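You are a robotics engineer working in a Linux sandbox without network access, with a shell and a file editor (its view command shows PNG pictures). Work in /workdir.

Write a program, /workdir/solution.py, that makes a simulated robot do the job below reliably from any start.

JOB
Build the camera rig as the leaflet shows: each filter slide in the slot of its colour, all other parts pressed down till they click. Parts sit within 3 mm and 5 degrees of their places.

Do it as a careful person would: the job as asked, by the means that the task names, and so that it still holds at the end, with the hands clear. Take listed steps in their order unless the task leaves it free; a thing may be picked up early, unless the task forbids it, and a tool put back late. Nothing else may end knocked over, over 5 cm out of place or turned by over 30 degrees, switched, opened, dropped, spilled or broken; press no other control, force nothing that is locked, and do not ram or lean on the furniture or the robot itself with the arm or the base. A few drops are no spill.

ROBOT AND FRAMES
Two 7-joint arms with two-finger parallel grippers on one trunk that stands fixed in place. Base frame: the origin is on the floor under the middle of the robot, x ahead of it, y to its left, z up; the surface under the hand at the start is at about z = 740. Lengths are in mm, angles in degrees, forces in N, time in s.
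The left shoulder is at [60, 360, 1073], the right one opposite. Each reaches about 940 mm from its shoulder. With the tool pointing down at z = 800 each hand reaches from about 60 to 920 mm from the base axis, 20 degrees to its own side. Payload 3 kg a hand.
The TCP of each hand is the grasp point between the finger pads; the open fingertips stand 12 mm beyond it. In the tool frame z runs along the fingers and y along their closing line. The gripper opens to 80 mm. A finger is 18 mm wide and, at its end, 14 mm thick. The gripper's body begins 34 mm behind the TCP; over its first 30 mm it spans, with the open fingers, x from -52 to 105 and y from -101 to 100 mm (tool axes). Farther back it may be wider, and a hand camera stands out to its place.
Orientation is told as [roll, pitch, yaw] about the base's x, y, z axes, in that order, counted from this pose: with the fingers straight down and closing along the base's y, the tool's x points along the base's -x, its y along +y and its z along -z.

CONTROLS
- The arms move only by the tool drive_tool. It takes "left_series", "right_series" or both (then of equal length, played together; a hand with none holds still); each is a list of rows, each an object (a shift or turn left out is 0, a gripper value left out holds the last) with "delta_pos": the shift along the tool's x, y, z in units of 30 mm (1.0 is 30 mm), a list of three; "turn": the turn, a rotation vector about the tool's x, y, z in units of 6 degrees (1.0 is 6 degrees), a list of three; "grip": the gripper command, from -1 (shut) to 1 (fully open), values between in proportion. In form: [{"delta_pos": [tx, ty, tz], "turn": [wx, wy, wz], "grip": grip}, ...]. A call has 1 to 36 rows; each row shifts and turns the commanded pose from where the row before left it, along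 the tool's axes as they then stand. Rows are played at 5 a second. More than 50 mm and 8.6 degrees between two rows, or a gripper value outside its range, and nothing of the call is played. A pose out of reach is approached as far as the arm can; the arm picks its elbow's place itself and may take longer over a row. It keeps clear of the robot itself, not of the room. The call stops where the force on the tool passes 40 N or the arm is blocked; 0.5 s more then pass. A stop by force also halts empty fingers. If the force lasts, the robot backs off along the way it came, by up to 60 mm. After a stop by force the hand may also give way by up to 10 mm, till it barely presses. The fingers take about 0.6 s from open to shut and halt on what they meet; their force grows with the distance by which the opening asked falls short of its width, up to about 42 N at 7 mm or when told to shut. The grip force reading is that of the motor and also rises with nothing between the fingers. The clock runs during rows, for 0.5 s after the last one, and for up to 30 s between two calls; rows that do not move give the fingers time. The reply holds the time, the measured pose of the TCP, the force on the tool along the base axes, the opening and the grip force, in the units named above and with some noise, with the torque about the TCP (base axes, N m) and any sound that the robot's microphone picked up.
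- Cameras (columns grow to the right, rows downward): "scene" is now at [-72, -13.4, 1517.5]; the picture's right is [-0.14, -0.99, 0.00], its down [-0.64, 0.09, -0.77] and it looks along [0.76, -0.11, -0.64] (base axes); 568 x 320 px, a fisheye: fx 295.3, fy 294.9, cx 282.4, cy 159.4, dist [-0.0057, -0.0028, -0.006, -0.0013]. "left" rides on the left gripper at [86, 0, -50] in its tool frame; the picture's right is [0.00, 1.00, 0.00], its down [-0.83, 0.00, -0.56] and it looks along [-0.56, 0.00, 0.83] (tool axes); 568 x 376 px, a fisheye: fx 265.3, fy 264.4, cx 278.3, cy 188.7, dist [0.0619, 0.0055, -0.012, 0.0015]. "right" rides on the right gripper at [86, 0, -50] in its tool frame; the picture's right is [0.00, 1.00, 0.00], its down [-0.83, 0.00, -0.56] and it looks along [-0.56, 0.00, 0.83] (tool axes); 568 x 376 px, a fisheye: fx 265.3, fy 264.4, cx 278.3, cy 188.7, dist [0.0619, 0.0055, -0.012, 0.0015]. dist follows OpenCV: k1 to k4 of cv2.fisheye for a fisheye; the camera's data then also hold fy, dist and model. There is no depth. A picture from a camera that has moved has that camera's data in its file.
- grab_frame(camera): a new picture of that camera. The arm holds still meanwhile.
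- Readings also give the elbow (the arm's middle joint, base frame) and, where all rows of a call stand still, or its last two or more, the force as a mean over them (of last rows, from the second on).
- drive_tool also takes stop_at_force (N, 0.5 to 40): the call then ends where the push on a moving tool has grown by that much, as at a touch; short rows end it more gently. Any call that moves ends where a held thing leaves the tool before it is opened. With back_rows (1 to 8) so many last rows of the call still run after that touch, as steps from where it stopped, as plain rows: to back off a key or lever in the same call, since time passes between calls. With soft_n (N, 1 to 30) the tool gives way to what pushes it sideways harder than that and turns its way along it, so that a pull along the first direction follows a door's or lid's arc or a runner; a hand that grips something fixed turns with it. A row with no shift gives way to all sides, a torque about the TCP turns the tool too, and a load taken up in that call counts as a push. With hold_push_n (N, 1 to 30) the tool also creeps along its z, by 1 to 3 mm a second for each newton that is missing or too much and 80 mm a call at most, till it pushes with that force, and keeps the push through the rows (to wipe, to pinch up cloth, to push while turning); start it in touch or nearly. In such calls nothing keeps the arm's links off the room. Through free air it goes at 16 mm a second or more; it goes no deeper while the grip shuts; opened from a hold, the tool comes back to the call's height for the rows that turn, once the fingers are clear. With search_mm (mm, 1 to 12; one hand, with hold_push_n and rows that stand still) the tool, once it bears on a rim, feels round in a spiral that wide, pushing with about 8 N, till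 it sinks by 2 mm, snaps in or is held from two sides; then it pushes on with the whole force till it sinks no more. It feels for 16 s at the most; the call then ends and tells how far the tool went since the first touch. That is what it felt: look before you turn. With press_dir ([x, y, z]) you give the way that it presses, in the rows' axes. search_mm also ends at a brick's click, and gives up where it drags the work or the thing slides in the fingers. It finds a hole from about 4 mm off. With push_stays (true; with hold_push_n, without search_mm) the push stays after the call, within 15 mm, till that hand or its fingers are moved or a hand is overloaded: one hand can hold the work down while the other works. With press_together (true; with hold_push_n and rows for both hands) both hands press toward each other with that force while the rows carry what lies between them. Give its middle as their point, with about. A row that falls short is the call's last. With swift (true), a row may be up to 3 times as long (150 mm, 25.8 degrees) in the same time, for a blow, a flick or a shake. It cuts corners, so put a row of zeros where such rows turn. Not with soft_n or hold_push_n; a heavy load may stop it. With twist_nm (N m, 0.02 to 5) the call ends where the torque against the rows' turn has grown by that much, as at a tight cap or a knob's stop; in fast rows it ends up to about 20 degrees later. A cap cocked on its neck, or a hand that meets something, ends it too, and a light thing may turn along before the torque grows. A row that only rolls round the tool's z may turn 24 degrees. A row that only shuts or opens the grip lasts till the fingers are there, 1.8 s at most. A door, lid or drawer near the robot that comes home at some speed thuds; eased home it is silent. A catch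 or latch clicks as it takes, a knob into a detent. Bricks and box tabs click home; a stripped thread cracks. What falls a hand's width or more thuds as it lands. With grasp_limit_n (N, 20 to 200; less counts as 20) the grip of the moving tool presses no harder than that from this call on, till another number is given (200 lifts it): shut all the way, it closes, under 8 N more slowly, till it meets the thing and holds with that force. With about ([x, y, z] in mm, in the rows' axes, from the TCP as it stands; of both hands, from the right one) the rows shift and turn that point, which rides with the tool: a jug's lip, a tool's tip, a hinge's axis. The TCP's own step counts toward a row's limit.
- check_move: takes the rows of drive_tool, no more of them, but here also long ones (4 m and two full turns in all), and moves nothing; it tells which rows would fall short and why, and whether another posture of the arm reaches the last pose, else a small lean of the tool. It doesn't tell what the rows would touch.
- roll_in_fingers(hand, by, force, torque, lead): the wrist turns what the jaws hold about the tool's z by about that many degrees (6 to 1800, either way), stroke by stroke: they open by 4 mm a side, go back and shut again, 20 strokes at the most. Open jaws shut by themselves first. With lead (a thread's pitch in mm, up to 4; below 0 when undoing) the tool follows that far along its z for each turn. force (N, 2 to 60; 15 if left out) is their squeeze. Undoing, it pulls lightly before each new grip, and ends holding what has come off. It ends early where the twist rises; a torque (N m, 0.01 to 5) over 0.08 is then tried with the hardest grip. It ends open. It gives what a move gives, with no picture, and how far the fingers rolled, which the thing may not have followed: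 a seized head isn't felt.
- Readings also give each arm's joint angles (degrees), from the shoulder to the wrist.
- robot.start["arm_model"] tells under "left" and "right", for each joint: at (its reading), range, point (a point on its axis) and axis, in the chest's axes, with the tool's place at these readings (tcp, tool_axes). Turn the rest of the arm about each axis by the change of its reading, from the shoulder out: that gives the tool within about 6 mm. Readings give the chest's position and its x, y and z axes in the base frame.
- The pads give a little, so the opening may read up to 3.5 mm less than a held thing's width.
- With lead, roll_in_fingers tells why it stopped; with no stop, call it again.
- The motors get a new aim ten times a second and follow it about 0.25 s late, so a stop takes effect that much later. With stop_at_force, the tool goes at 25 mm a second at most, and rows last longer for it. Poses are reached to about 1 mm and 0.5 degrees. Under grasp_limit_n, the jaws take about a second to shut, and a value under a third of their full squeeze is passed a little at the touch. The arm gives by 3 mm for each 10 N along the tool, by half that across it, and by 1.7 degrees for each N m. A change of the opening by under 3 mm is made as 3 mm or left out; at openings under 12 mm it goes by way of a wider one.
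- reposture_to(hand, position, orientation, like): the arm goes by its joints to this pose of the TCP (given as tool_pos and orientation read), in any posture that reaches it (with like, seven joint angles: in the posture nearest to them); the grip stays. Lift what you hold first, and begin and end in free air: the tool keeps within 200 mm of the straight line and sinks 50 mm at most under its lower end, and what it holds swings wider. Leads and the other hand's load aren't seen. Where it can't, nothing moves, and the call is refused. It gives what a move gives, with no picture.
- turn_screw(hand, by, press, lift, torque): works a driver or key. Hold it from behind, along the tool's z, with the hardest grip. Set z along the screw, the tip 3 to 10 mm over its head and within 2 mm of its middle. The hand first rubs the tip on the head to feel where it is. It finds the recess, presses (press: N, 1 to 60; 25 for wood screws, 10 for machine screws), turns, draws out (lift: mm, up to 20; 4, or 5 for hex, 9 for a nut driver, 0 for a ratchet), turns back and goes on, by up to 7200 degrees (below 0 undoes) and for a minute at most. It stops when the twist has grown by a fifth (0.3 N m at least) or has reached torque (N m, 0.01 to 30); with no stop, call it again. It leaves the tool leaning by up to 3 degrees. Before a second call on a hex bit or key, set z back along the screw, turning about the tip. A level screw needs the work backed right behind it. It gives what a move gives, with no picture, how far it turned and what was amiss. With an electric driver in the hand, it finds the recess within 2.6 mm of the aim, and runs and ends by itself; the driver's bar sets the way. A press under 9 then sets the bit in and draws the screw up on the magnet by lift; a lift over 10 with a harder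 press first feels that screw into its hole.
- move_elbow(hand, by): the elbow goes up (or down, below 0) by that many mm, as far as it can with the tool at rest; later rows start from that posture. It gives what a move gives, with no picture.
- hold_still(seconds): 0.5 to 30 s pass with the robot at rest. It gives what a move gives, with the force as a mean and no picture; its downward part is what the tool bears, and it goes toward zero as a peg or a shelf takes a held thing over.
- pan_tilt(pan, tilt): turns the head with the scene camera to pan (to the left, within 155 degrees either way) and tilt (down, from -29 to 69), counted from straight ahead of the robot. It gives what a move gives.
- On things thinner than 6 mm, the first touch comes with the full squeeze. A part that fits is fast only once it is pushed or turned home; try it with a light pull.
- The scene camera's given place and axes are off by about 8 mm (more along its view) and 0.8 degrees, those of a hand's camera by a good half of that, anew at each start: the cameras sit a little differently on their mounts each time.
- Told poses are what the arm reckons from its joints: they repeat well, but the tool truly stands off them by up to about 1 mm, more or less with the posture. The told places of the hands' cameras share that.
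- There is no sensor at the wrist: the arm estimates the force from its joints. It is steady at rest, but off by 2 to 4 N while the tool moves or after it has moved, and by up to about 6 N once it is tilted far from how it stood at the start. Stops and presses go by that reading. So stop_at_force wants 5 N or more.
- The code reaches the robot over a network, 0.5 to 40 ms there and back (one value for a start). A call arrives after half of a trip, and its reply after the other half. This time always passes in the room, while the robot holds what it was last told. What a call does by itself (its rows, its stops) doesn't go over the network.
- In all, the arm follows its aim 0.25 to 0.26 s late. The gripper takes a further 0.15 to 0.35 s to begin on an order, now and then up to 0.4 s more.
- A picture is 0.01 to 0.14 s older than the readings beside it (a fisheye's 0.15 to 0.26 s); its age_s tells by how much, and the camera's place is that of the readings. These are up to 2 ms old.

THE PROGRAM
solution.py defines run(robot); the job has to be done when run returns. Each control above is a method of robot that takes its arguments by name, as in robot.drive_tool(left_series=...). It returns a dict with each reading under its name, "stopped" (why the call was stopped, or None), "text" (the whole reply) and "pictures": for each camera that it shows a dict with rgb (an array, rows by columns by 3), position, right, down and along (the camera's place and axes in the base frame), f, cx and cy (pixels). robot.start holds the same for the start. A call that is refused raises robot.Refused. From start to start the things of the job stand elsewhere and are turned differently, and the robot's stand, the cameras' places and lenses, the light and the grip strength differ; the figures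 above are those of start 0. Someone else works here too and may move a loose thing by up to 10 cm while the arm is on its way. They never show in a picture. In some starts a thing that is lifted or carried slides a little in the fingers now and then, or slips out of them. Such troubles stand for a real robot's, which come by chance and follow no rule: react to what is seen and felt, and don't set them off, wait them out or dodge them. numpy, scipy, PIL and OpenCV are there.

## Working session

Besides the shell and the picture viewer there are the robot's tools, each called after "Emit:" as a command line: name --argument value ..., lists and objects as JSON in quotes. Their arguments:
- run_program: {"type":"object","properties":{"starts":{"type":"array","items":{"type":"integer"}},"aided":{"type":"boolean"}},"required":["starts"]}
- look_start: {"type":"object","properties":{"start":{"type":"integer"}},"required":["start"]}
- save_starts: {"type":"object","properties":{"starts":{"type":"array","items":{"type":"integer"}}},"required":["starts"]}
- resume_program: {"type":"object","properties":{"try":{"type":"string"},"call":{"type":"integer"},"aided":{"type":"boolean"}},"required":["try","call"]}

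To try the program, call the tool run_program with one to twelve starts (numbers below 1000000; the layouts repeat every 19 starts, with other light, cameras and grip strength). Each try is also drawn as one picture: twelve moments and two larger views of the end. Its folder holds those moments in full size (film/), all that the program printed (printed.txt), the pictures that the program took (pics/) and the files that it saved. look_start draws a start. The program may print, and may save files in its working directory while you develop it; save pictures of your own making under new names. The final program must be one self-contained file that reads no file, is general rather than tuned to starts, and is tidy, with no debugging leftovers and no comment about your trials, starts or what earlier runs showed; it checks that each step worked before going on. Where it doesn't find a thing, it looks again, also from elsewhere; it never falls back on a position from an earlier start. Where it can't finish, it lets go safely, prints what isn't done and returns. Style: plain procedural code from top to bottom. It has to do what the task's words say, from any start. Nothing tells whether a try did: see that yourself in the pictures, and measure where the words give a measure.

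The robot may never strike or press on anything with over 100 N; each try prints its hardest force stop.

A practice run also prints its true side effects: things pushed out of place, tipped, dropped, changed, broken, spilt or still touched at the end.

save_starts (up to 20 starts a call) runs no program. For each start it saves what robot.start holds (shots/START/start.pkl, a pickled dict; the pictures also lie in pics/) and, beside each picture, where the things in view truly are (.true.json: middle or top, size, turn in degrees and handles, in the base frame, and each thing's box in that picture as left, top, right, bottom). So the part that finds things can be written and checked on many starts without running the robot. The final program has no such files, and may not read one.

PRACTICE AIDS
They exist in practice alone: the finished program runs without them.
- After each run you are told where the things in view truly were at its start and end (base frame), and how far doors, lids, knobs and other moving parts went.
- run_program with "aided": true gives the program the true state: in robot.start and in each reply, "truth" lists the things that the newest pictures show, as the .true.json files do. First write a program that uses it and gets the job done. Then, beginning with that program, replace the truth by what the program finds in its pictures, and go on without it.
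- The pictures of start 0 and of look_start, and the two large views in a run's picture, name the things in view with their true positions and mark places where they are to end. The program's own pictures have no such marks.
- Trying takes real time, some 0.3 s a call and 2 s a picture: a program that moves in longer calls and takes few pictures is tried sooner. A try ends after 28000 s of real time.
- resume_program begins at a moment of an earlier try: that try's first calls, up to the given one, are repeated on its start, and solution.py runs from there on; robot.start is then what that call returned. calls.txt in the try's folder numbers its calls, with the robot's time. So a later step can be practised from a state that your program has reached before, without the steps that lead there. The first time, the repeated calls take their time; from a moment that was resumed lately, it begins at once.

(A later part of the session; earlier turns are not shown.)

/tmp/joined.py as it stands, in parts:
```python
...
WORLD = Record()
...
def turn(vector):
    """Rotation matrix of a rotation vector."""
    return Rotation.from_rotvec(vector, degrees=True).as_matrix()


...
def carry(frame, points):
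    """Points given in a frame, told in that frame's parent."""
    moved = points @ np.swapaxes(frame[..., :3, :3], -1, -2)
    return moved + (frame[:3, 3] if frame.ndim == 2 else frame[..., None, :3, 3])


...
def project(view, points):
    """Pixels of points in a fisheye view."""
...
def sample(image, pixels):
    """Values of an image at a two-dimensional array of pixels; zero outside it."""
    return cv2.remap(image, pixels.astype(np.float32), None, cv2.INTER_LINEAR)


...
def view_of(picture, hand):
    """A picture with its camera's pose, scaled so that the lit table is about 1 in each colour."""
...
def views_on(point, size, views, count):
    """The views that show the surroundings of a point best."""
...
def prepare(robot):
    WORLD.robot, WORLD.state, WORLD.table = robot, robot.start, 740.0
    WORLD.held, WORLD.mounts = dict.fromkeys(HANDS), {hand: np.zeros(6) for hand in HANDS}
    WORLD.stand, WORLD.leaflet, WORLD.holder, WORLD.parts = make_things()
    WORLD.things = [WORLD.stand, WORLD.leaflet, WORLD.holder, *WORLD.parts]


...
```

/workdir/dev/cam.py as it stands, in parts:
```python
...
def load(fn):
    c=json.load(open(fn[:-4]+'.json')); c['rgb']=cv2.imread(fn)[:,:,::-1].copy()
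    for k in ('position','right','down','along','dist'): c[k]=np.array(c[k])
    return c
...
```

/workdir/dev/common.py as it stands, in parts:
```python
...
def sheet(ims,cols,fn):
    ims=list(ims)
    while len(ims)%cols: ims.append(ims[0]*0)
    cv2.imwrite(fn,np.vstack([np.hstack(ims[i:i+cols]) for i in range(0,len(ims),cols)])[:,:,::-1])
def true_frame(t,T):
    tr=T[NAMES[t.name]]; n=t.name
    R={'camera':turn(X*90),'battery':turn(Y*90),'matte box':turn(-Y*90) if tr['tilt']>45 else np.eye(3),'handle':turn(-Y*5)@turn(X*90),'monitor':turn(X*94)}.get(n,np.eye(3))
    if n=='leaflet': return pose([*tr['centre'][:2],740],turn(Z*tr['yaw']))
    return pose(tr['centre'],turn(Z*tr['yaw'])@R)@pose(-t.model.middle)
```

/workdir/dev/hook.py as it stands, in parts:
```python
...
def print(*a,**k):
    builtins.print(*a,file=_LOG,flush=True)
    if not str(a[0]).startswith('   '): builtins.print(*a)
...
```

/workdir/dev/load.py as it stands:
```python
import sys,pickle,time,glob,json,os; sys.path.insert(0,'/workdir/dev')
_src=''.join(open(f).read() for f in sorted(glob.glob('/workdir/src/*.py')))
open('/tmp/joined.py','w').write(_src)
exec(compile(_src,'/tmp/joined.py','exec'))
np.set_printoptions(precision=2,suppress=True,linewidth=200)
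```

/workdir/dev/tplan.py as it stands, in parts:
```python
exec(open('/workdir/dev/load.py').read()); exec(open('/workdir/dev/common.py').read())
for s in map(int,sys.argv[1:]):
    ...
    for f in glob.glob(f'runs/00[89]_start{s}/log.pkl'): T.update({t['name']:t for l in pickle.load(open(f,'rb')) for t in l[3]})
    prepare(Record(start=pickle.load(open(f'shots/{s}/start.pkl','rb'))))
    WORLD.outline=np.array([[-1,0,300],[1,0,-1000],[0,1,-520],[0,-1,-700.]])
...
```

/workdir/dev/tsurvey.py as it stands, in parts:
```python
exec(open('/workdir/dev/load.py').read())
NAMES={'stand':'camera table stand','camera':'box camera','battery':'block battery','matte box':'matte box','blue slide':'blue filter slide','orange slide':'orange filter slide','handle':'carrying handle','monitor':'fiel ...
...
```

View /workdir/runs/014_start1/film.png

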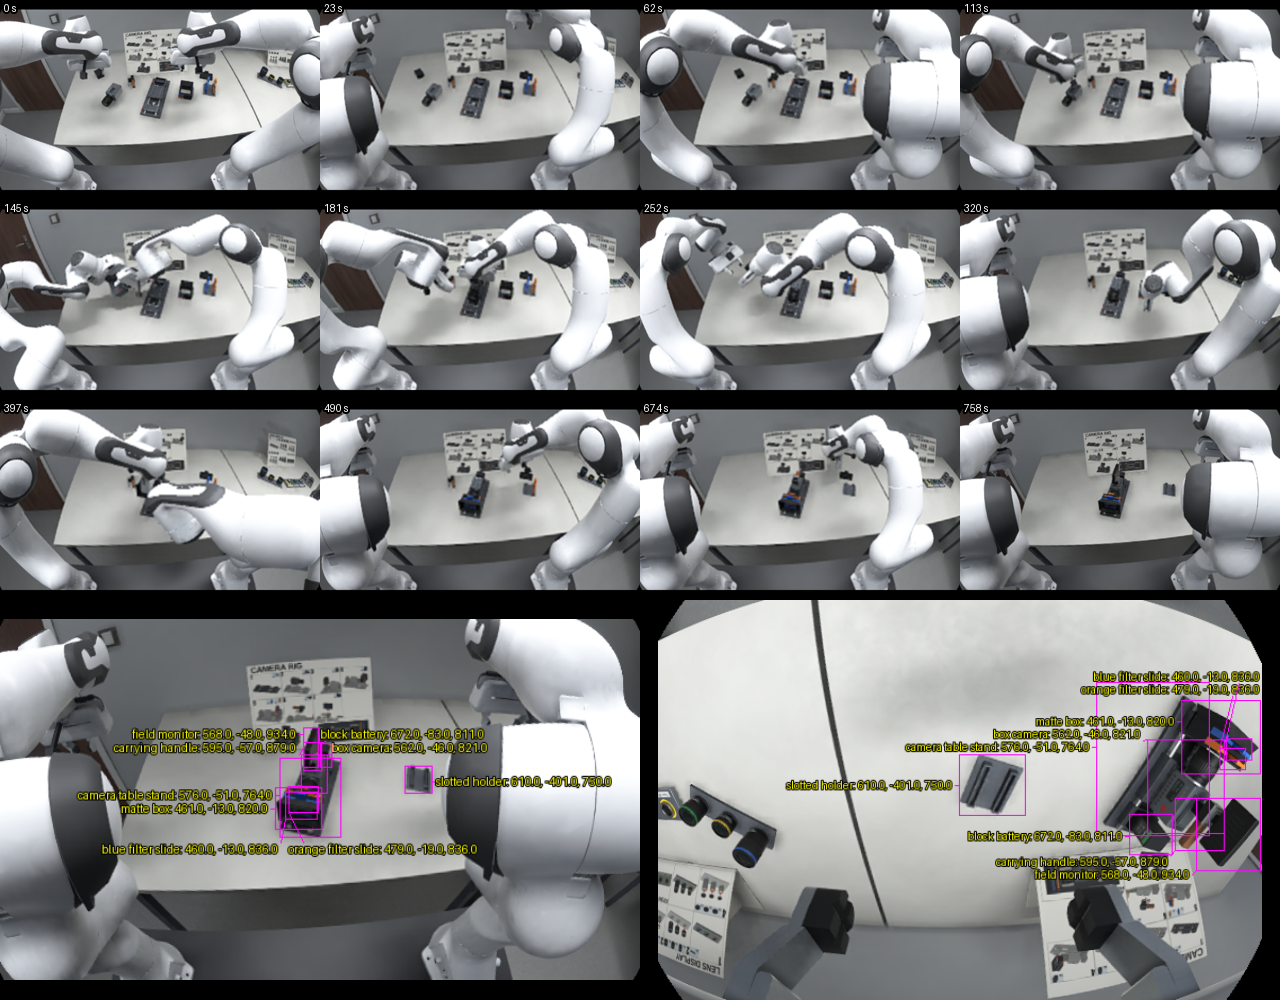

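```bash
cd /workdir && cat runs/014_start1/log.txt | cut -c1-230 | head -230; ls runs/014_start1/pics | head; ls runs/014_start1/pics | wc -l
```

```text
   #26 find stand True 24 places [581.5 -53.9 763.2] err [ 5.5 -2.9 -0.8] tilt 0
   #26 find leaflet True 22 places [ 804.4 -108.1  794.5] err [-79.6 -35.1 -78.5] tilt 0
   calib stand err [-0.3  0.5  1. ] tilt 0 [ 0.4 -4.1 -8.8  0.3 -0.5  0. ] [-2.8  1.3  5.  -0.4  0.4  0. ]
   #50 find blue slide True 21 places [ 617.4 -377.7  792.9] err [-0.6  0.3 -1.1] tilt 0
   #50 find orange slide True 20 places [ 603.3 -423.8  793. ] err [ 0.3 -0.8 -1. ] tilt 0
   #50 find camera True 17 places [590.7 221.1 768.2] err [-0.3  1.1  0.2] tilt 90
   #50 find matte box True 11 places [ 591.9 -238.   767.2] err [-0.1 -0.   0.2] tilt 90
   #50 find monitor True 7 places [ 742.  -414.9  750.5] err [-0.  -0.9 -0.5] tilt 94
   #50 find handle True 5 places [703.8 102.8 756. ] err [-0.2 -0.2 -0. ] tilt 90
   #50 find battery True 3 places [816.5 343.4 758.1] err [-0.5  0.4  0.1] tilt 90
   #58 find camera True 1 places [591.1 220.6 768.9] err [0.1 0.6 0.9] tilt 90
   route camera 19 cost 10.5 left [66.  0. 39.] o74 c2.5 -> right [-15.   0.  58.] o78 c1.7 tilt 0
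   #59 t113 left drive_tool {} grip pos [566.3 206.8 928.8] F [-0.4  1.1  0.1] w 74.1 g 0 | 
   #63 track l camera 0.59/0.59 d [ 0.6 -0.1  0.3] [ 0.   0.1 -0. ] err [0.7 0.4 1.1] tilt 90
   #65 track l camera 0.45/0.46 d [-0.2  0.1  0.2] [-0.1  0.   0.1] err [0.5 0.5 1.4] tilt 90
   #66 t122 left drive_tool {'stop_at_force': 10}  pos [555.7 239.8 770. ] F [-0.6  0.3  0.8] w 74.1 g 0 | 
   #67 t124 left drive_tool {} grip pos [555.6 239.8 770. ] F [0.2 0.5 1.1] w 51.5 g 31 | 
   #70 track l camera 0.39/0.45 d [ 0.2 -0.   0.5] [-0.4 -0.8 -0.1] err [0.8 0.6 2.1] tilt 90
   route camera 1 cost 8.1 left [66.  1. 39.] o74 c0.0 -> right [-15.   0.  58.] o78 c1.7 tilt 0
   #75 track l camera 0.44/0.49 d [-0.1  0.1 -0.1] [ 0.1 -0.2 -0.3] err [-1.  -0.3  1.3] tilt 59
   #76 t137 right drive_tool {} grip pos [ 430.2 -468.  1119.6] F [-0.1 -0.2 -1. ] w 79.9 g 0 | 
   #79 track r camera 0.55/0.55 d [ 1.2 -0.7 -0.1] [ 0.5 -0.7  0.5] err [ 0.4 -0.4  1.3] tilt 59
   #81 track r camera 0.53/0.54 d [0.6 0.2 0.1] [ 0.  -0.2 -0.1] err [ 1.1 -1.   1.4] tilt 59
   #82 t145 right drive_tool {'stop_at_force': 10}  pos [529.9 129.6 901.2] F [ 0.5 -1.5 -1.8] w 79.9 g 0 | 
   #83 t146 right drive_tool {} grip pos [530.2 129.9 900.9] F [ 0.1 -0.7 -2. ] w 56.1 g 31 | 
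   #84 t148 left drive_tool {} grip pos [596.6 175.4 917.7] F [-0.5  1.1 -0.2] w 73.5 g 0 | 
   #90 track r camera 0.53/0.53 d [-0.4 -0.5 -0.5] [-0.3  0.1  0.2] err [ 0.  -1.4  1.5] tilt 59
   route camera 1 cost 1.6 right [-14.  -0.  58.] o78 c0.0 -> right [-14.  -0.  58.] o78 c1.6 tilt 0
   #100 track lr stand 0.45/0.46 d [-0.1 -0.2 -0.3] [-0.  -0.  -0.1] err [-0.4  0.3  0.7] tilt 0
   #100 track lr camera 0.44/0.44 d [ 0.3  0.  -0.6] [-0.1 -0.4 -0.4] err [-0.8  0.5  1.2] tilt 1
   calib stand err [-0.4  0.1  0.7] tilt 0 camera err [-0.8  0.5  1.3] tilt 1 [ 0.1  0.2 -0.2 -0.   0.   0. ] [ 0.1 -0.1  0.1 -0.   0.  -0. ]
   #103 track lr stand 0.45/0.46 d [0.  0.3 0.1] [-0.  -0.1  0. ] err [-0.3  0.4  0.8] tilt 0
   #103 track lr camera 0.34/0.35 d [-0.1  0.  -0.2] [-0.3 -0.2  0. ] err [-0.8  0.4  1.3] tilt 1
   calib stand err [-0.3  0.3  0.8] tilt 0 camera err [-0.7  0.4  1.3] tilt 1 [ 0.1  0.2 -0.2 -0.   0.   0. ] [ 0.1 -0.1  0.2  0.   0.  -0. ]
   #105 t175 right drive_tool {'stop_at_force': 8}  pos [598.6 -57.8 844.8] F [-1.4 -1.4 -5.6] w 56.0 g 30 | stopped in row 8 (right hand): the force on the tool changed by as much as was asked
   height 4.347862297514666
   #106 t181 right drive_tool {'hold_push_n': 12, 'search_mm': 4}  pos [599.5 -57.6 842.8] F [-1.6 -3.7 -0.8] w 56.0 g 31 | the right tool went since the first touch: [0.8, 0.0, -2.0] stopped in row 10 (right hand): it sank and be
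   height 2.3478622975146664
   #107 t182 right drive_tool {}  pos [599.5 -57.7 842.9] F [-1.6 -2.9 -2.4] w 56.0 g 31 | 
   #108 t183 right drive_tool {}  pos [599.4 -57.7 842.7] F [-3.3 -3.9  1.7] w 56.0 g 31 | 
   #109 t184 right drive_tool {}  pos [599.3 -57.7 842.6] F [-4.1 -4.3  3.8] w 56.0 g 31 | 
   #110 t186 right drive_tool {}  pos [599.2 -57.8 842.4] F [-2.3 -4.9  6.1] w 56.0 g 31 | 
   #111 t187 right drive_tool {}  pos [599.2 -57.8 842.3] F [-3.7 -5.7 10.6] w 56.0 g 31 | 
   #112 t188 right drive_tool {}  pos [599.2 -57.8 842.3] F [-4.4 -4.5 14.2] w 56.0 g 31 | 
   #113 t189 right drive_tool {}  pos [599.4 -57.7 841.7] F [-5.3 -5.1 17.8] w 56.0 g 30 | 
   #114 t190 right drive_tool {}  pos [598.9 -57.7 841.3] F [-7.  -3.5 20.7] w 56.0 g 31 | heard: snap
   #115 t191 right drive_tool {}  pos [598.9 -57.7 841.3] F [-3.3 -2.1 -3.5] w 56.0 g 31 | 
   #116 t193 right drive_tool {} grip pos [598.9 -57.5 841.3] F [-1.8 -0.8  0.2] w 78.0 g 0 | 
   #120 track lr stand 0.51/0.51 d [-0.1  0.2  0.1] [-0. -0.  0.] err [-0.4  0.5  0.9] tilt 0
   #120 track lr camera 0.36/0.36 d [ 0.1 -0.5 -0.1] [-0.3 -0.8  0.2] err [-0.9 -0.2  1. ] tilt 0
   calib stand err [-0.4  0.4  0.9] tilt 0 camera err [-0.6 -0.4  1. ] tilt 0 [ 0.1  0.2 -0.3 -0.   0.   0. ] [ 0.1 -0.2  0.3  0.   0.   0. ]
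off camera [1.5 0.4] [-10.2   0.5  43.4   1. ]
   #130 find battery True 1 places [817.3 343.2 757.9] err [ 0.3  0.2 -0.1] tilt 90
   route battery 13 cost 9.2 left [ 0.  0. 14.] o63 c2.4 -> right [ 5.  0. 56.] o74 c1.2 tilt 0
   #131 t214 left drive_tool {} grip pos [796.2 323.5 918.9] F [-0.2  0.6 -1.1] w 62.4 g 0 | 
   #136 track l battery 0.80/0.81 d [0.6 0.7 0.1] [-0.   0.  -0.1] err [0.8 0.9 0. ] tilt 90
   #138 track l battery 0.80/0.83 d [0.4 0.2 0.5] [-0.   0.1 -0. ] err [1.2 1.1 0.5] tilt 90
   #139 t223 left drive_tool {'stop_at_force': 10}  pos [800.3 332.4 759.1] F [-0.2  0.4  0.5] w 62.4 g 0 | 
   #140 t224 left drive_tool {} grip pos [800.7 332.5 759.1] F [ 0.3  0.2 -0.5] w 51.9 g 31 | 
   #143 track l battery 0.78/0.78 d [0.3 0.2 0.3] [-0.1  0.1  0.1] err [1.3 0.1 0.6] tilt 90
   route battery 1 cost 6.9 left [-0. -0. 13.] o63 c0.0 -> right [ 5.  0. 56.] o74 c1.2 tilt 0
   #149 track l battery 0.95/0.95 d [ 0.1 -0.   0.1] [-0.2  0.2  0. ] err [ 0.  -0.8  1.8] tilt 39
   #150 t238 right drive_tool {} grip pos [ 429.9 -468.  1120.3] F [-1.  -0.3 -1.5] w 74.1 g 0 | 
   #153 track r battery 0.65/0.65 d [-0.9 -0.1 -1.1] [-0.1  0.1  0.1] err [-1.4 -0.3  0.9] tilt 39
   #155 track r battery 0.38/0.39 d [ 0.1 -0.4 -0.4] [-0.3 -0.3  0.1] err [-1.3 -0.6  0.6] tilt 39
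   #156 t246 right drive_tool {'stop_at_force': 10}  pos [550.  184.9 947.8] F [ 0.5 -1.5 -1.3] w 74.1 g 0 | 
   #157 t248 right drive_tool {} grip pos [550.8 184.9 947.9] F [ 0.6 -0.6 -1.7] w 51.9 g 31 | 
   #158 t249 left drive_tool {} grip pos [567.2 211.7 918.5] F [ 1.   0.8 -1. ] w 62.9 g 0 | 
   #163 track r battery 0.52/0.53 d [-0.1  0.7  0.4] [ 1.  -0.5 -0. ] err [-1.3  0.2  0.5] tilt 39
   route battery 1 cost 1.1 right [ 5.  0. 57.] o74 c0.0 -> right [ 5.  0. 57.] o74 c1.1 tilt 1
   #167 t263 left drive_tool {} grip pos [ 429.9  468.1 1120.5] F [ 0.1 -0.1 -0.4] w 79.9 g 0 | 
   #173 track lr stand 0.42/0.43 d [-0.1  0.4  0.3] [0.1 0.1 0.1] err [-0.5  0.8  1.1] tilt 0
   #173 track lr battery 0.55/0.56 d [-0.1  0.1 -0.1] [-0.1 -0.  -0.1] err [0.2 0.9 0.5] tilt 0
   calib stand err [-0.4  0.7  1.1] tilt 0 battery err [0.  1.  0.7] tilt 0 [ 0.2 -0.1  0.1 -0.   0.  -0. ] [-0.  -0.1 -0.3 -0.  -0.   0. ]
   #176 track lr stand 0.29/0.29 d [0.4 0.7 1. ] [-0.  0. -0.] err [0.  1.4 2.1] tilt 0
   #176 track lr battery 0.55/0.55 d [ 0.2 -0.  -0.3] [-0.   0.2 -0. ] err [0.6 0.5 0.1] tilt 1
   calib stand err [-0.1  1.3  2.1] tilt 0 battery err [ 0.4  0.6 -0.1] tilt 1 [ 0.2  0.2 -0.  -0.   0.   0. ] [-0.  -0.2  0.1  0.   0.   0. ]
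   #178 t277 right drive_tool {'stop_at_force': 8}  pos [669.2 -80.9 839.6] F [-0.7 -0.5 -5.8] w 51.9 g 31 | stopped in row 10 (right hand): the force on the tool changed by as much as was asked
   height 5.911005207388257
   #179 t284 right drive_tool {'hold_push_n': 12, 'search_mm': 4}  pos [666.8 -82.8 834.2] F [-0.3  1.1 -3.6] w 51.9 g 31 | the right tool went since the first touch: [-2.5, -2.4, -3.9] stopped in row 10 (right hand): it sank and 
   height 0.5110052073882798
   #180 t285 right drive_tool {}  pos [666.8 -82.8 834.2] F [-1.2  1.2 -3.4] w 51.9 g 31 | 
   #181 t286 right drive_tool {}  pos [666.8 -82.8 834.2] F [-2.4  0.7  1.8] w 51.9 g 31 | 
   #182 t287 right drive_tool {}  pos [666.8 -82.8 834.2] F [-3.8  0.   5.8] w 51.9 g 31 | 
   #183 t288 right drive_tool {}  pos [666.7 -82.8 834.2] F [-2.4 -0.2  9. ] w 51.9 g 31 | 
   #184 t290 right drive_tool {}  pos [666.7 -82.8 834.2] F [-2.9  1.  12.1] w 51.9 g 31 | 
   #185 t291 right drive_tool {}  pos [666.7 -82.7 834.2] F [-4.5  0.1 15.9] w 51.9 g 31 | 
   #186 t292 right drive_tool {}  pos [666.9 -82.6 834. ] F [-2.3  0.2 18.6] w 51.9 g 31 | 
   #187 t293 right drive_tool {}  pos [667.1 -82.4 833.8] F [-3.9 -0.4 22.2] w 51.9 g 31 | heard: snap
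   #188 t294 right drive_tool {}  pos [667.2 -82.5 833.8] F [-1.1  1.   0. ] w 51.9 g 31 | 
   #189 t296 right drive_tool {} grip pos [667.2 -82.6 833.9] F [-0.6  0.3 -0.6] w 73.9 g 0 | 
   #193 track lr stand 0.37/0.37 d [-0.2 -0.  -0.2] [-0.   0.  -0.1] err [-0.4  1.3  1.9] tilt 0
   #193 track lr battery 0.67/0.67 d [ 0.  -0.3  0.4] [0.4 0.6 0.2] err [0.3 0.1 1.1] tilt 3
   calib stand err [-0.2  1.1  1.9] tilt 0 battery err [-0.   0.2  1. ] tilt 3 [ 0.3  0.2  0.  -0.   0.   0. ] [-0.1 -0.3 -0.1  0.   0.   0. ]
off battery [1. 3.] [-102.    -0.5   35.9    1. ]
   #201 find matte box True 1 places [ 591.3 -237.6  768.2] err [-0.7  0.4  1.2] tilt 90
   route matte box 44 cost 11.9 right [ 35. -56.  35.] o24 c4.0 -> left [ 9. 14. 88.] o77 c2.4 tilt 0
   #202 t316 right drive_tool {} grip pos [ 577.  -262.6  927.9] F [-1.5 -0.1 -0.1] w 23.7 g 0 | 
   #206 track r matte box 0.48/0.49 d [-0.3  0.3 -0.4] [0.1 0.  0.2] err [-1.   0.7  0.8] tilt 90
   #208 track r matte box 0.46/0.46 d [0.  0.  0.1] [-0.1  0.  -0.1] err [-1.   0.7  1. ] tilt 90
   #209 t325 right drive_tool {'stop_at_force': 10}  pos [ 535.2 -231.2  793.7] F [-0.1 -0.1  0.2] w 23.7 g 0 | 
   #210 t327 right drive_tool {} grip pos [ 535.2 -231.2  793.7] F [0.  0.1 0.4] w 2.2 g 31 | 
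   #213 track r matte box 0.48/0.48 d [-0.  -0.   0.2] [-0.1 -0.3 -0.1] err [-0.4  0.8  0.9] tilt 90
   route matte box 1 cost 7.8 right [ 35. -55.  35.] o24 c0.0 -> left [ 9. 14. 88.] o77 c2.4 tilt 0
   #218 track r matte box 0.34/0.34 d [ 0.  -0.1  0.1] [ 0.2 -0.1 -0.2] err [-0.5 -0.3  1.4] tilt 48
   #219 t340 left drive_tool {} grip pos [ 430.5  468.1 1120.5] F [-0.4  0.5 -0.3] w 76.9 g 0 | 
   #222 track l matte box 0.41/0.41 d [ 0.6  0.1 -0.6] [-0.3 -0.3  0.1] err [ 0.1 -0.2  0.9] tilt 48
   #224 track l matte box 0.44/0.44 d [0.1 0.6 0.1] [ 0.  -0.   0.1] err [-0.5  0.1  0.9] tilt 48
   #225 t347 left drive_tool {'stop_at_force': 10}  pos [564.7 197.4 943.6] F [-0.8  1.7  0.3] w 76.9 g 0 | 
   #226 t349 left drive_tool {} grip pos [564.4 197.2 943.8] F [-1.2  1.3  0.4] w 54.7 g 31 | 
   #227 t350 right drive_tool {} grip pos [523.4 114.8 937.9] F [ 0.1  1.5 -1.9] w 24.2 g 0 | 
   #232 track l matte box 0.44/0.44 d [0.  0.4 0. ] [-0.   0.4 -0.2] err [-0.2  0.3  1. ] tilt 48
   route matte box 1 cost 2.8 left [ 9. 14. 88.] o77 c0.0 -> left [ 9. 14. 88.] o77 c2.8 tilt 1
   #237 t365 right drive_tool {} grip pos [ 430.1 -467.9 1120.5] F [-1.9 -0.7  0.1] w 79.9 g 0 | 
the right arm finds no free way
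   route matte box 1 cost 2.4 left [ 9. 14. 88.] o77 c0.0 -> left [ 9. 14. 88.] o77 c2.4 tilt 1
reposture_to was refused: it found no way there; nothing moved
   route matte box 1 cost 2.4 left [ 9. 14. 88.] o77 c0.0 -> left [ 9. 14. 88.] o77 c2.4 tilt 1
reposture_to was refused: it found no way there; nothing moved
   route matte box 1 cost 2.4 left [ 9. 14. 88.] o77 c0.0 -> left [ 9. 14. 88.] o77 c2.4 tilt 1
the right arm finds no free way
   route matte box 1 cost 2.4 left [ 9. 14. 88.] o77 c0.0 -> left [ 9. 14. 88.] o77 c2.4 tilt 1
   #256 track lr stand 0.37/0.37 d [ 0.4 -0.9 -0.3] [ 0.  -0.   0.1] err [0.3 0.2 1.6] tilt 0
   #256 track lr matte box 0.37/0.37 d [-0.2  0.1 -0.1] [ 0.2  0.3 -0.1] err [ 0.2 -0.1  0.8] tilt 0
   calib stand err [0.2 0.2 1.6] tilt 0 matte box err [ 0.1 -0.1  0.7] tilt 0 [-0.2 -0.2  0.1 -0.  -0.   0. ] [-0.2  0.3 -0.  -0.   0.   0. ]
   #259 track lr stand 0.33/0.34 d [ 0.2 -0.3  0.1] [0.  0.  0.1] err [ 0.4 -0.1  1.8] tilt 0
   #259 track lr matte box 0.31/0.31 d [-0.1 -0.3 -0.3] [-0.2  0.2 -0.1] err [-0.1 -0.4  0.3] tilt 0
   calib stand err [ 0.3 -0.   1.8] tilt 0 matte box err [-0.1 -0.3  0.2] tilt 0 [-0.1 -0.2  0.3  0.  -0.   0. ] [-0.2  0.4 -0.  -0.  -0.  -0. ]
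   #261 t407 left drive_tool {'stop_at_force': 8}  pos [456.9 -27.9 864.7] F [-0.6  1.   0.6] w 54.7 g 31 | stopped in row 9 (left hand): the force on the tool changed by as much as was asked
   height 0.26292699536963937
   #262 t408 left drive_tool {}  pos [456.9 -27.9 864.7] F [-0.4  0.9  0.1] w 54.7 g 31 | 
   #263 t409 left drive_tool {}  pos [456.9 -28.  864.7] F [-1.1  1.4  4.4] w 54.7 g 30 | 
   #264 t410 left drive_tool {}  pos [456.9 -28.1 864.6] F [-1.8  1.9  6.6] w 54.7 g 31 | 
   #265 t411 left drive_tool {}  pos [456.9 -28.3 864.5] F [-2.8  2.8 10.8] w 54.7 g 31 | 
   #266 t413 left drive_tool {}  pos [456.9 -28.2 864.5] F [-3.7  2.1 14.7] w 54.7 g 31 | 
   #267 t414 left drive_tool {}  pos [456.5 -28.5 864.2] F [-3.7  2.  17.9] w 54.7 g 31 | 
   #268 t415 left drive_tool {}  pos [456.8 -27.6 863.2] F [-3.6  5.5 20.8] w 54.7 g 31 | heard: snap
   #269 t416 left drive_tool {}  pos [457.  -27.5 863.3] F [-0.8  1.8 -0.6] w 54.7 g 31 | 
   #270 t418 left drive_tool {} grip pos [457.  -27.6 863.4] F [-0.1  1.1 -0.4] w 76.7 g 0 | 
   #274 track lr stand 0.39/0.39 d [-0.2  0.  -0.1] [ 0.  0. -0.] err [0.1 0.  1.7] tilt 0
   #274 track lr matte box 0.42/0.42 d [-0.8  0.5 -0.2] [ 0.3  0.9 -0.2] err [-0.3 -0.5 -0.3] tilt 0
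   calib stand err [0.1 0.1 1.7] tilt 0 matte box err [-0.3 -0.4 -0.1] tilt 0 [-0.  -0.1  0.2  0.  -0.   0. ] [-0.1  0.2 -0.  -0.   0.  -0. ]
off matte box [1.6 0.7] [113.    0.   33.8   1. ]
   #283 find blue slide True 1 places [ 617.9 -377.4  794.8] err [-0.1  0.6  0.8] tilt 0
   route blue slide 18 cost 5.0 right [ 0.  0. 92.] o49 c1.9 -> right [ 0.  0. 92.] o49 c3.1 tilt 0
   #284 t439 right drive_tool {} grip pos [ 595.8 -397.8  953.4] F [-1.  -1.4 -0.6] w 49.0 g 0 | 
   #287 track r blue slide 0.68/0.75 d [-0.3  0.5 -0.2] [-0.2  0.   0.1] err [-0.4  1.1  0.6] tilt 0
   #289 track r blue slide 0.68/0.70 d [0.  0.1 0.1] [ 0.1  0.  -0.2] err [-0.4  1.2  0.7] tilt 0
   #290 t445 right drive_tool {'stop_at_force': 10}  pos [ 616.8 -376.2  838. ] F [-1.9 -1.4 -0.8] w 49.0 g 0 | 
   #291 t447 right drive_tool {} grip pos [ 617.  -376.3  838. ] F [-1.5 -1.1 -1.2] w 27.4 g 31 | 
   #294 track r blue slide 0.60/0.61 d [-0.9  0.4  0.5] [-0.2  0.   0.3] err [0.  1.3 1.5] tilt 0
   route blue slide 1 cost 3.3 right [ 0. -0. 92.] o49 c0.0 -> right [ 0. -0. 92.] o49 c3.3 tilt 0
   #304 track lr stand 0.42/0.43 d [-0.   0.4 -0.5] [-0.  -0.1  0.1] err [0.1 0.4 1.2] tilt 0
   #304 track lr blue slide 0.37/0.38 d [-0.1  0.  -0.6] [ 0.1 -0.3 -0.1] err [-0.9 -0.3  0.9] tilt 0
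   calib stand err [0.2 0.4 1.2] tilt 0 blue slide err [-0.8 -0.2  0.8] tilt 0 [ 0.1  0.1  0.2 -0.   0.  -0. ] [-0.2 -0.1  0.2 -0.  -0.   0. ]
   #307 track lr stand 0.44/0.44 d [-0.1  0.1 -0.1] [-0.  -0.1  0.1] err [0.1 0.5 1.1] tilt 0
   #307 track lr blue slide 0.42/0.42 d [-0.1  0.  -0.1] [-0.  -0.2  0. ] err [-1.1 -0.2  0.5] tilt 1
   calib stand err [0.2 0.5 1.1] tilt 0 blue slide err [-1.  -0.1  0.3] tilt 1 [ 0.1  0.1  0.1 -0.   0.  -0. ] [-0.1 -0.1  0.2  0.  -0.   0. ]
   #309 t473 right drive_tool {'stop_at_force': 8}  pos [460.  -13.  879.8] F [-2.   0.2 -1.6] w 27.4 g 31 | stopped in row 21 (right hand): the force on the tool changed by as much as was asked
   height -0.33659707829838226
   #310 t474 right drive_tool {} grip pos [460.9 -12.7 879.9] F [-0.4 -1.4 -0.9] w 49.4 g 0 | 
   #314 track lr stand 0.44/0.44 d [0.  0.  0.2] [-0. -0.  0.] err [0.2 0.5 1.3] tilt 0
   #314 track lr blue slide 0.60/0.66 d [-0.3  0.2  0.6] [0.3 0.8 0.1] err [-0.4 -0.   0.7] tilt 0
   calib stand err [0.2 0.5 1.4] tilt 0 blue slide err [-0.3  0.1  0.8] tilt 0 [ 0.1 -0.   0.2 -0.   0.  -0. ] [-0.2 -0.1  0.2 -0.  -0.   0. ]
off blue slide [1.6 1. ] [123.1  -0.1  47.2   1. ]
   #317 t486 right drive_tool {} grip pos [460.7 -13.4 969.7] F [-1.9 -0.7 -1.2] w 79.9 g 0 | 
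   #326 find orange slide True 1 places [ 602.7 -423.   794.6] err [-0.3  0.   0.6] tilt 0
   route orange slide 22 cost 5.1 right [ 0.  0. 92.] o49 c1.9 -> right [ 0.  0. 92.] o49 c3.2 tilt 0
   #327 t501 right drive_tool {} grip pos [ 581.1 -441.7  953.3] F [-0.1 -0.6 -0.4] w 49.0 g 0 | 
   #330 track r orange slide 0.54/0.49 d [-0.1  0.3  0.1] [ 0.1 -0.   0.1] err [-0.4  0.3  0.7] tilt 0
   #332 track r orange slide 0.53/0.54 d [ 0.  -0.1  0.2] [0. 0. 0.] err [-0.3  0.2  0.8] tilt 0
   #333 t507 right drive_tool {'stop_at_force': 10}  pos [ 602.5 -422.9  837.9] F [-1.8 -2.  -0.7] w 49.0 g 0 | 
   #334 t508 right drive_tool {} grip pos [ 602.5 -423.   837.9] F [-1.8 -2.  -0.7] w 27.4 g 31 | 
   #337 track r orange slide 0.57/0.58 d [-0.4  0.4  0.1] [-0.3  0.   0.1] err [-0.5  0.3  0.7] tilt 0
   route orange slide 1 cost 3.2 right [-1. -0. 92.] o49 c0.0 -> right [-1. -0. 92.] o49 c3.2 tilt 0
   #348 track lr stand 0.40/0.41 d [-0.5 -0.   0.1] [-0.  -0.  -0.1] err [-0.3  0.5  1.4] tilt 0
   #348 track lr orange slide 0.48/0.49 d [0. 0. 0.] [-0.1 -0.3  0.1] err [-0.7  0.2  0.9] tilt 0
   calib stand err [-0.2  0.4  1.4] tilt 0 orange slide err [-0.6  0.1  0.9] tilt 0 [-0.   0.1 -0.2 -0.  -0.  -0. ] [ 0.  -0.1  0.   0.   0.  -0. ]
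   #351 track lr stand 0.41/0.41 d [ 0.   0.1 -0. ] [-0. -0.  0.] err [-0.1  0.4  1.4] tilt 0
   #351 track lr orange slide 0.56/0.56 d [-0.   0.1 -0.1] [0.  0.1 0.1] err [-0.6 -0.4  1.3] tilt 1
   calib stand err [-0.   0.4  1.4] tilt 0 orange slide err [-0.5 -0.5  1.2] tilt 1 [-0.1  0.1 -0.2 -0.  -0.   0. ] [-0.  -0.1 -0.   0.   0.   0. ]
   #353 t538 right drive_tool {'stop_at_force': 8}  pos [478.5 -18.6 880.4] F [-0.8 -1.5  0.7] w 27.4 g 31 | stopped in row 21 (right hand): the force on the tool changed by as much as was asked
   height 0.7189051843962488
   #354 t540 right drive_tool {} grip pos [478.5 -18.6 880.4] F [-0.7 -1.6  0.6] w 49.4 g 0 | 
   #358 track lr stand 0.44/0.44 d [-0.  -0.1  0.1] [-0. -0.  0.] err [-0.1  0.3  1.5] tilt 0
   #358 track lr orange slide 0.72/0.75 d [ 0.2 -0.2  0.5] [ 0.5  1.  -0.2] err [-0.9 -0.1  1.8] tilt 0
   calib stand err [0.1 0.2 1.4] tilt 0 orange slide err [-0.8 -0.1  1.8] tilt 0 [-0.1  0.2 -0.2 -0.  -0.  -0. ] [-0.  -0.2  0.1  0.  -0.   0. ]
off orange slide [1.8 1.4] [103.8  -0.2  48.3   1. ]
   #367 find handle True 1 places [703.6 102.7 757. ] err [-0.4 -0.3  1. ] tilt 90
   route handle 16 cost 9.6 left [16.  8. 24.] o71 c1.6 -> right [-18.   0.  37.] o44 c1.9 tilt 30
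   #368 t561 left drive_tool {} grip pos [677.2  91.2 916.8] F [ 0.1  1.  -0.4] w 70.7 g 0 | 
   #372 track l handle 0.45/0.46 d [ 1.  -0.1 -0.1] [-0.   0.   0.5] err [ 0.6 -0.4  0.8] tilt 90
   #374 track l handle 0.41/0.41 d [ 0.1  0.1 -0.1] [-0.  0. -0.] err [ 0.7 -0.3  0.8] tilt 90
   #375 t568 left drive_tool {'stop_at_force': 10}  pos [724.3 106.8 766.1] F [ 0.5 -0.2 -0.2] w 70.7 g 0 | 
   #376 t571 left drive_tool {} grip pos [724.3 106.7 766.3] F [ 0.6 -0.2 -0.3] w 48.4 g 31 | 
   #379 track l handle 0.49/0.49 d [-0.1  0.7  0.4] [-0.   0.2 -0.1] err [ 0.4 -0.4  0.9] tilt 90
   route handle 1 cost 8.1 left [16.  8. 24.] o71 c0.0 -> right [-18.   0.  37.] o44 c1.9 tilt 30
   #384 track l handle 0.47/0.45 d [ 0.1 -0.   0.1] [-0.3  0.  -0.1] err [ 0.1  0.8 -0.2] tilt 32
   #385 t582 right drive_tool {} grip pos [ 430.  -467.8 1120.6] F [ 0.5  0.2 -0.4] w 44.4 g 0 | 
   #389 track r handle 0.69/0.72 d [-0.1 -0.9  0.9] [ 0.7 -0.5  1. ] err [-0.3 -0.2  0.8] tilt 32
   #391 track r handle 0.54/0.55 d [ 0.1 -0.5 -0.2] [-0.   0.2  0. ] err [ 0.7 -0.6  0.5] tilt 32
   #392 t592 right drive_tool {'stop_at_force': 10}  pos [435.5 154.3 901.1] F [-1.5  0.6 -1.4] w 44.4 g 0 | 
   #393 t594 right drive_tool {} grip pos [435.7 154.1 901.4] F [-1.5  0.3 -1.4] w 21.8 g 32 | 
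   #394 t596 left drive_tool {} grip pos [454.  174.9 875.8] F [-1.   0.9  0.1] w 70.6 g 0 | 
   #398 track r handle 0.55/0.52 d [-0.1 -0.4  0.6] [ 0.2 -0.6 -0.1] err [-0.4 -0.4  1.7] tilt 32
   route handle 1 cost 2.2 right [-17.   1.  36.] o44 c0.0 -> right [-17.   1.  36.] o44 c2.2 tilt 29
   #409 track lr stand 0.43/0.43 d [0.6 0.4 0.3] [ 0.   0.  -0.1] err [0.6 0.6 1.7] tilt 0
   #409 track lr handle 0.32/0.37 d [-0.1 -0.  -0.1] [-0.6 -0.7 -0. ] err [0.7 0.3 1.6] tilt 1
   calib stand err [0.8 0.5 1.7] tilt 0 handle err [ 0.5 -0.   1.5] tilt 1 [ 0.4  0.3 -0.3  0.   0.   0. ] [-0.3 -0.2  0.3 -0.  -0.  -0. ]
   #412 track lr stand 0.41/0.41 d [ 0.   0.1 -0.1] [-0.  -0.  -0.1] err [0.8 0.6 1.6] tilt 0
   #412 track lr handle 0.39/0.43 d [ 0.3 -0.1  0.2] [-0.3 -0.8  0.2] err [0.6 0.1 1.9] tilt 1
   calib stand err [0.9 0.4 1.6] tilt 0 handle err [0.5 0.  2.3] tilt 1 [ 0.4  0.2 -0.2  0.   0.   0. ] [-0.3 -0.2  0.2  0.  -0.  -0. ]
   #414 t623 right drive_tool {'stop_at_force': 8}  pos [608.2 -61.2 892.7] F [-0.1  0.3 -1. ] w 21.8 g 31 | stopped in row 6 (right hand): the force on the tool changed by as much as was asked
   height 3.678094800905342
   #415 t640 right drive_tool {'hold_push_n': 12, 'search_mm': 4}  pos [607.4 -60.8 892. ] F [3.5 5.8 6.4] w 21.8 g 31 | the right tool went since the first touch: [-0.5, 0.3, -0.4]
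   height 2.9780948009052963
   #416 t641 right drive_tool {}  pos [607.4 -60.8 892. ] F [3.5 5.6 6.4] w 21.8 g 31 | 
   #417 t642 right drive_tool {}  pos [607.4 -60.9 892. ] F [3.1 6.7 8.6] w 21.8 g 31 | 
   #418 t644 right drive_tool {}  pos [607.4 -60.8 891.9] F [ 3.4  4.4 12.5] w 21.8 g 31 | 
   #419 t645 right drive_tool {}  pos [607.4 -60.9 891.9] F [ 2.9  5.8 16.4] w 21.8 g 31 | 
   #420 t646 right drive_tool {}  pos [607.5 -60.8 891.1] F [ 3.   6.1 18.3] w 21.8 g 31 | heard: snap
   #421 t647 right drive_tool {}  pos [607.5 -60.9 891.1] F [7.5 8.1 2.9] w 21.8 g 31 | 
   #422 t649 right drive_tool {} grip pos [607.5 -60.7 891.1] F [-1.1 -0.1 -1.9] w 43.8 g 0 | 
   #426 track lr stand 0.45/0.45 d [-0.4 -0.  -0. ] [ 0.   0.  -0.1] err [0.5 0.4 1.6] tilt 0
   #426 track lr handle 0.40/0.41 d [ 0.   0.4 -0.7] [-0.3 -0.2  0.5] err [0.6 0.4 1. ] tilt 0
   calib stand err [0.5 0.2 1.5] tilt 0 handle err [0.6 0.3 1. ] tilt 0 [ 0.2  0.2 -0.2  0.  -0.   0. ] [-0.2 -0.1 -0.1 -0.  -0.  -0. ]
off handle [1.5 1.5] [-15.5   0.5 114.4   1. ]
   #428 t659 right drive_tool {} grip pos [649.2 -77.4 963.6] F [ 0.3 -1.1 -0.6] w 79.8 g 0 | 
   #435 find monitor True 1 places [ 742.3 -414.3  750.8] err [ 0.3 -0.3 -0.2] tilt 94
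   route monitor 16 cost 11.7 right [-35.   8.  42.] o69 c4.6 -> left [10.  0. 58.] o38 c1.1 tilt 15
000_left.json
000_left.png
000_right.json
000_right.png
000_scene.json
000_scene.png
005_left.json
005_left.png
008_left.json
008_left.png
242
```

```bash
cd /workdir && cat dev/t5.py dev/tcol.py; python3 - <<'E'
import pickle
l=pickle.load(open('/workdir/runs/009_start5/log.pkl','rb'))
print(len(l)); 
for e in l[:2]:
    print(type(e),len(e),[type(x) for x in e]); print(e[0]); print(e[1].keys() if hasattr(e[1],'keys') else e[1])
print([t for t in l[3][3]][:3])
E
ls runs/009_start5/pics | head -50
```

```text
exec(open('/workdir/dev/tcol.py').read().split("if __name__=='__main__':\n  import coll")[0])
_lk=likeness; _fit=fit; RES=[]
def fit(*a,**k):
    r=_fit(*a,**k); RES.append([r[1]]); return r
def likeness(th,fr,v,cells=30,shifts=0):
    r=_lk(th,fr,v,cells,shifts)
    if not shifts and RES: RES[-1].append(r[0].item())
    return r
for run in sys.argv[1:]:
    V,T=setup(run); stand,leaf=WORLD.things[:2]
    outline_table(V[:8]); B=blots(V[:8]); find(stand,V[:8],B)
    calibrate([stand],V); find(leaf,V[:8],blots(V[:8])); leaf.model=model_of(easel_solids(),6)
    print('==',run)
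    for t in WORLD.things[2:4]:
        RES.clear(); find(t,V,[np.array(T[NAMES[t.name]]['centre'])]); print(report(t,T),' '.join('%.2f/%.2f'%(b,a) for a,b in RES))
    for t in WORLD.things[4:]:
        row=[]
        for u in WORLD.things[4:]:
            RES.clear(); find(t,V,[np.array([*T[NAMES[u.name]]['centre'][:2],748])+[8,-6,0]]); t.frame=None
            r=sorted(RES,key=lambda r:-sum(r)); row.append(('*' if u is t else ' ')+('%.2f/%.2f'%tuple(r[0][::-1]) if r else '    -    '))
        print('%-10s'%t.name,*row)
exec(open('/workdir/dev/tsurvey.py').read().split("if __name__")[0])
def true_frame(t,T):
    tr=T[NAMES[t.name]]; n=t.name
    R={'camera':turn(X*90),'battery':turn(Y*90),'matte box':turn(-Y*90) if tr['tilt']>45 else np.eye(3),'handle':turn(-Y*5)@turn(X*90),'monitor':turn(X*94)}.get(n,np.eye(3))
    return pose(tr['centre'],turn(Z*tr['yaw'])@R)@pose(-t.model.middle)
if __name__=='__main__':
  import collections
  ALL=collections.defaultdict(list); TAB=[]; OUT={}
  for run in sorted(glob.glob('runs/00[89]_*')):
    V,T=setup(run)
    for t in WORLD.things: t.frame=true_frame(t,T) if NAMES[t.name] in T else None
    calibrate([t for t in WORLD.things if t.frame is not None and t.name!='leaflet'],V)
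    OUT[run]=(dict(WORLD.mounts),{t.name:t.frame for t in WORLD.things})
    print(run,WORLD.mounts,' '.join('%.1f,%.1f,%.1f'%tuple(carry(t.frame,t.model.middle)-T[NAMES[t.name]]['centre']) for t in WORLD.things if t.name in('stand','camera','battery','matte box','monitor')))
    for v in V:
        px=np.indices((284,188)).T.reshape(-1,2)*2; rays=rays_of(v,px); eye=v.frame[:3,3]; obs=v.smooth[px[:,1],px[:,0]]; ok=v.valid[px[:,1],px[:,0]]>0
        D,C=render(others(),eye,rays)
        same=(cv2.dilate(C.sum(1).reshape(188,284),np.ones((3,3)))==cv2.erode(C.sum(1).reshape(188,284),np.ones((3,3)))).ravel()
        for t in WORLD.things:
            if t.frame is None: continue
            d,c=cast(t.model,t.frame,eye,rays); m=ok&same&np.isfinite(d)&(d<=D)
            for s in set(x.colour for x in t.model.solids):
                k=c[m]/np.array(s); hit=(np.ptp(k,axis=1)<1e-4)
                for nm,lo,hi in(('up',.97,1.001),('side',.73,.79)):
                    sel=hit&(k[:,0]>lo)&(k[:,0]<hi)
                    if sel.sum()>4: ALL[t.name,s,nm].append(np.median(obs[m][sel],0))
        P=eye+rays*((740-eye[2])/rays[:,2])[:,None]; m=ok&~np.isfinite(D)&(rays[:,2]<-.5)&(P[:,0]>380)&(P[:,0]<950)&(abs(P[:,1]+100)<520)
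        TAB.append(np.percentile(obs[m].mean(1),[1,3,10,50,90]))
  pickle.dump(OUT,open('dev/truefit.pkl','wb'))
  print(np.percentile(TAB,[5,50,95],axis=0))
  for k in sorted(ALL): a=np.array(ALL[k]); print(k,len(a),np.median(a,0),np.percentile(a.mean(1),[2,10,90,98]))
14
<class 'tuple'> 4 [<class 'str'>, <class 'dict'>, <class 'dict'>, <class 'list'>]
left
dict_keys(['position', 'right', 'down', 'along', 'f', 'cx', 'cy', 'fy', 'dist', 'model', 'age_s', 'rgb'])
<class 'tuple'> 4 [<class 'str'>, <class 'dict'>, <class 'dict'>, <class 'list'>]
left
dict_keys(['position', 'right', 'down', 'along', 'f', 'cx', 'cy', 'fy', 'dist', 'model', 'age_s', 'rgb'])
[{'name': 'camera table stand', 'centre': [545.0, -57.0, 764.0], 'size': [300.0, 116.0, 49.0], 'yaw': 174.0, 'tilt': 0, 'foot_top_z': [740.0, 789.0]}, {'name': 'orange filter slide', 'centre': [613.0, -518.0, 794.0], 'size': [6.0, 80.0, 98.0], 'yaw': -100.0, 'tilt': 0, 'foot_top_z': [745.0, 843.0]}, {'name': 'blue filter slide', 'centre': [621.0, -471.0, 794.0], 'size': [6.0, 80.0, 98.0], 'yaw': -100.0, 'tilt': 0, 'foot_top_z': [745.0, 843.0]}]
000_left.json
000_left.png
000_right.json
000_right.png
000_scene.json
000_scene.png
005_left.json
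005_left.png
008_left.json
008_left.png
012_left.json
012_left.png
016_left.json
016_left.png
021_right.json
021_right.png
024_right.json
024_right.png
028_right.json
028_right.png
031_right.json
031_right.png
036_right.json
036_right.png
041_right.json
041_right.png
046_right.json
046_right.png
051_left.json
051_left.png
056_left.json
056_left.png
060_left.json
060_left.png
```

```bash
cd /workdir && export OMP_NUM_THREADS=1 OPENBLAS_NUM_THREADS=1 && cat dev/tsurvey.py | head -30; cat > dev/tleaf.py <<'E'
exec(open('/workdir/dev/load.py').read()); exec(open('/workdir/dev/common.py').read())
ims=[];mat=[]
for run in sorted(glob.glob('runs/00[89]_*'),key=lambda r:int(r.split('start')[1])):
    log=pickle.load(open(run+'/log.pkl','rb')); s=int(run.split('start')[1])
    prepare(Record(start=pickle.load(open(f'shots/{s}/start.pkl','rb'))))
    T={t['name']:t for l in log for t in l[3]}
    V=[]
    for hand,pic,state,_ in log:
        WORLD.state=state; V.append(view_of(pic,hand)); V[-1].rgb=np.asarray(pic['rgb'])
    lf=true_frame(WORLD.leaflet,T)
    u,v=np.meshgrid(np.arange(-212,212,.7),np.arange(313,0,-.7))
    P=carry(lf,np.dstack([u,-100+v*.5,v*.866]))
    def worth(w):
        px=project(w,P[::20,::20]); n=np.linalg.norm(px[1:,1:]-px[:-1,1:],axis=2)*np.linalg.norm(px[1:,1:]-px[1:,:-1],axis=2)
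        return (n*sample(w.valid,px)[1:,1:]).sum()*sample(w.valid,px).mean()**3
    w=max(V,key=worth); im=sample(w.rgb,project(w,P)).copy(); cv2.putText(im,str(s),(5,25),0,1,(255,0,0),2); ims.append(im)
    m=WORLD.parts[2]; mf=true_frame(m,T); c=carry(mf,m.model.middle)
    row=[]
    for w in views_on(c,60,V,2):
        a,b=np.meshgrid(np.arange(-80,80,1.),np.arange(-80,80,1.)); yaw=T['matte box']['yaw']
        Q=c+np.dstack([a,b,0*a])@turn(Z*yaw).T
        row.append(sample(w.rgb,project(w,Q)))
    im=np.hstack(row).copy(); cv2.putText(im,'%d t%d'%(s,T['matte box']['tilt']),(5,20),0,.6,(255,0,0),2); mat.append(im)
sheet(ims[:6],3,'dev/leafA.jpg'); sheet(ims[6:],3,'dev/leafB.jpg'); sheet(mat,4,'dev/matte.jpg')
E
python3 dev/tleaf.py
```

```text
exec(open('/workdir/dev/load.py').read())
NAMES={'stand':'camera table stand','camera':'box camera','battery':'block battery','matte box':'matte box','blue slide':'blue filter slide','orange slide':'orange filter slide','handle':'carrying handle','monitor':'field monitor','holder':'slotted holder','leaflet':'leaflet'}
def overlay(v,things,s=2):
    im=(255*np.clip(v.smooth*0.85,0,1)**0.7*(0.6+0.4*v.valid[...,None])).astype(np.uint8)
    im=cv2.resize(im,None,fx=s,fy=s,interpolation=cv2.INTER_CUBIC)
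    for t in things:
        if t.frame is None: continue
        e=visible_edges(t.model,t.frame,v,others(t))
        if not len(e.pixels): continue
        _,q=nearest_peak(*edge_peaks(v,e,4),np.zeros(len(e.pixels)),1)
        for p,g in zip(e.pixels,q): cv2.circle(im,tuple(np.round(((p+.5)*s-.5)*16).astype(int)),10,(0,255,0) if g>0.4 else (255,0,0),-1,cv2.LINE_AA,4)
    return im[::-1,::-1]
def sheet(ims,cols,fn):
    ims=list(ims)
    while len(ims)%cols: ims.append(ims[0]*0)
    cv2.imwrite(fn,np.vstack([np.hstack(ims[i:i+cols]) for i in range(0,len(ims),cols)])[:,:,::-1])
def setup(run):
    L=pickle.load(open(run+'/log.pkl','rb'))
    WORLD.table=740.; WORLD.held={h:None for h in HANDS}; WORLD.mounts={h:np.zeros(6) for h in HANDS}
    stand,leaf,holder,P=make_things(); WORLD.things=[stand,leaf,P[3],P[4],P[0],P[2],holder,P[6],P[5],P[1]]
    V=[]
    for h,pic,st,tr in L: WORLD.state=st; V.append(view_of(pic,h))
    T={t['name']:t for l in L for t in l[3]}
    return V,T
def report(t,T):
    if t.frame is None: return '%s NOT FOUND'%t.name
    if NAMES[t.name] not in T: return '%s %s'%(t.name,t.frame[:3,3])
    tr=T[NAMES[t.name]]; c=carry(t.frame,t.model.middle)
    return '%-12s d %s up %s yawx %.0f true yaw %.0f'%(t.name,(c-tr['centre']).round(1),t.frame[2,:3].round(2),np.degrees(np.arctan2(t.frame[1,0],t.frame[0,0])),tr['yaw'])
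if __name__=='__main__':
```

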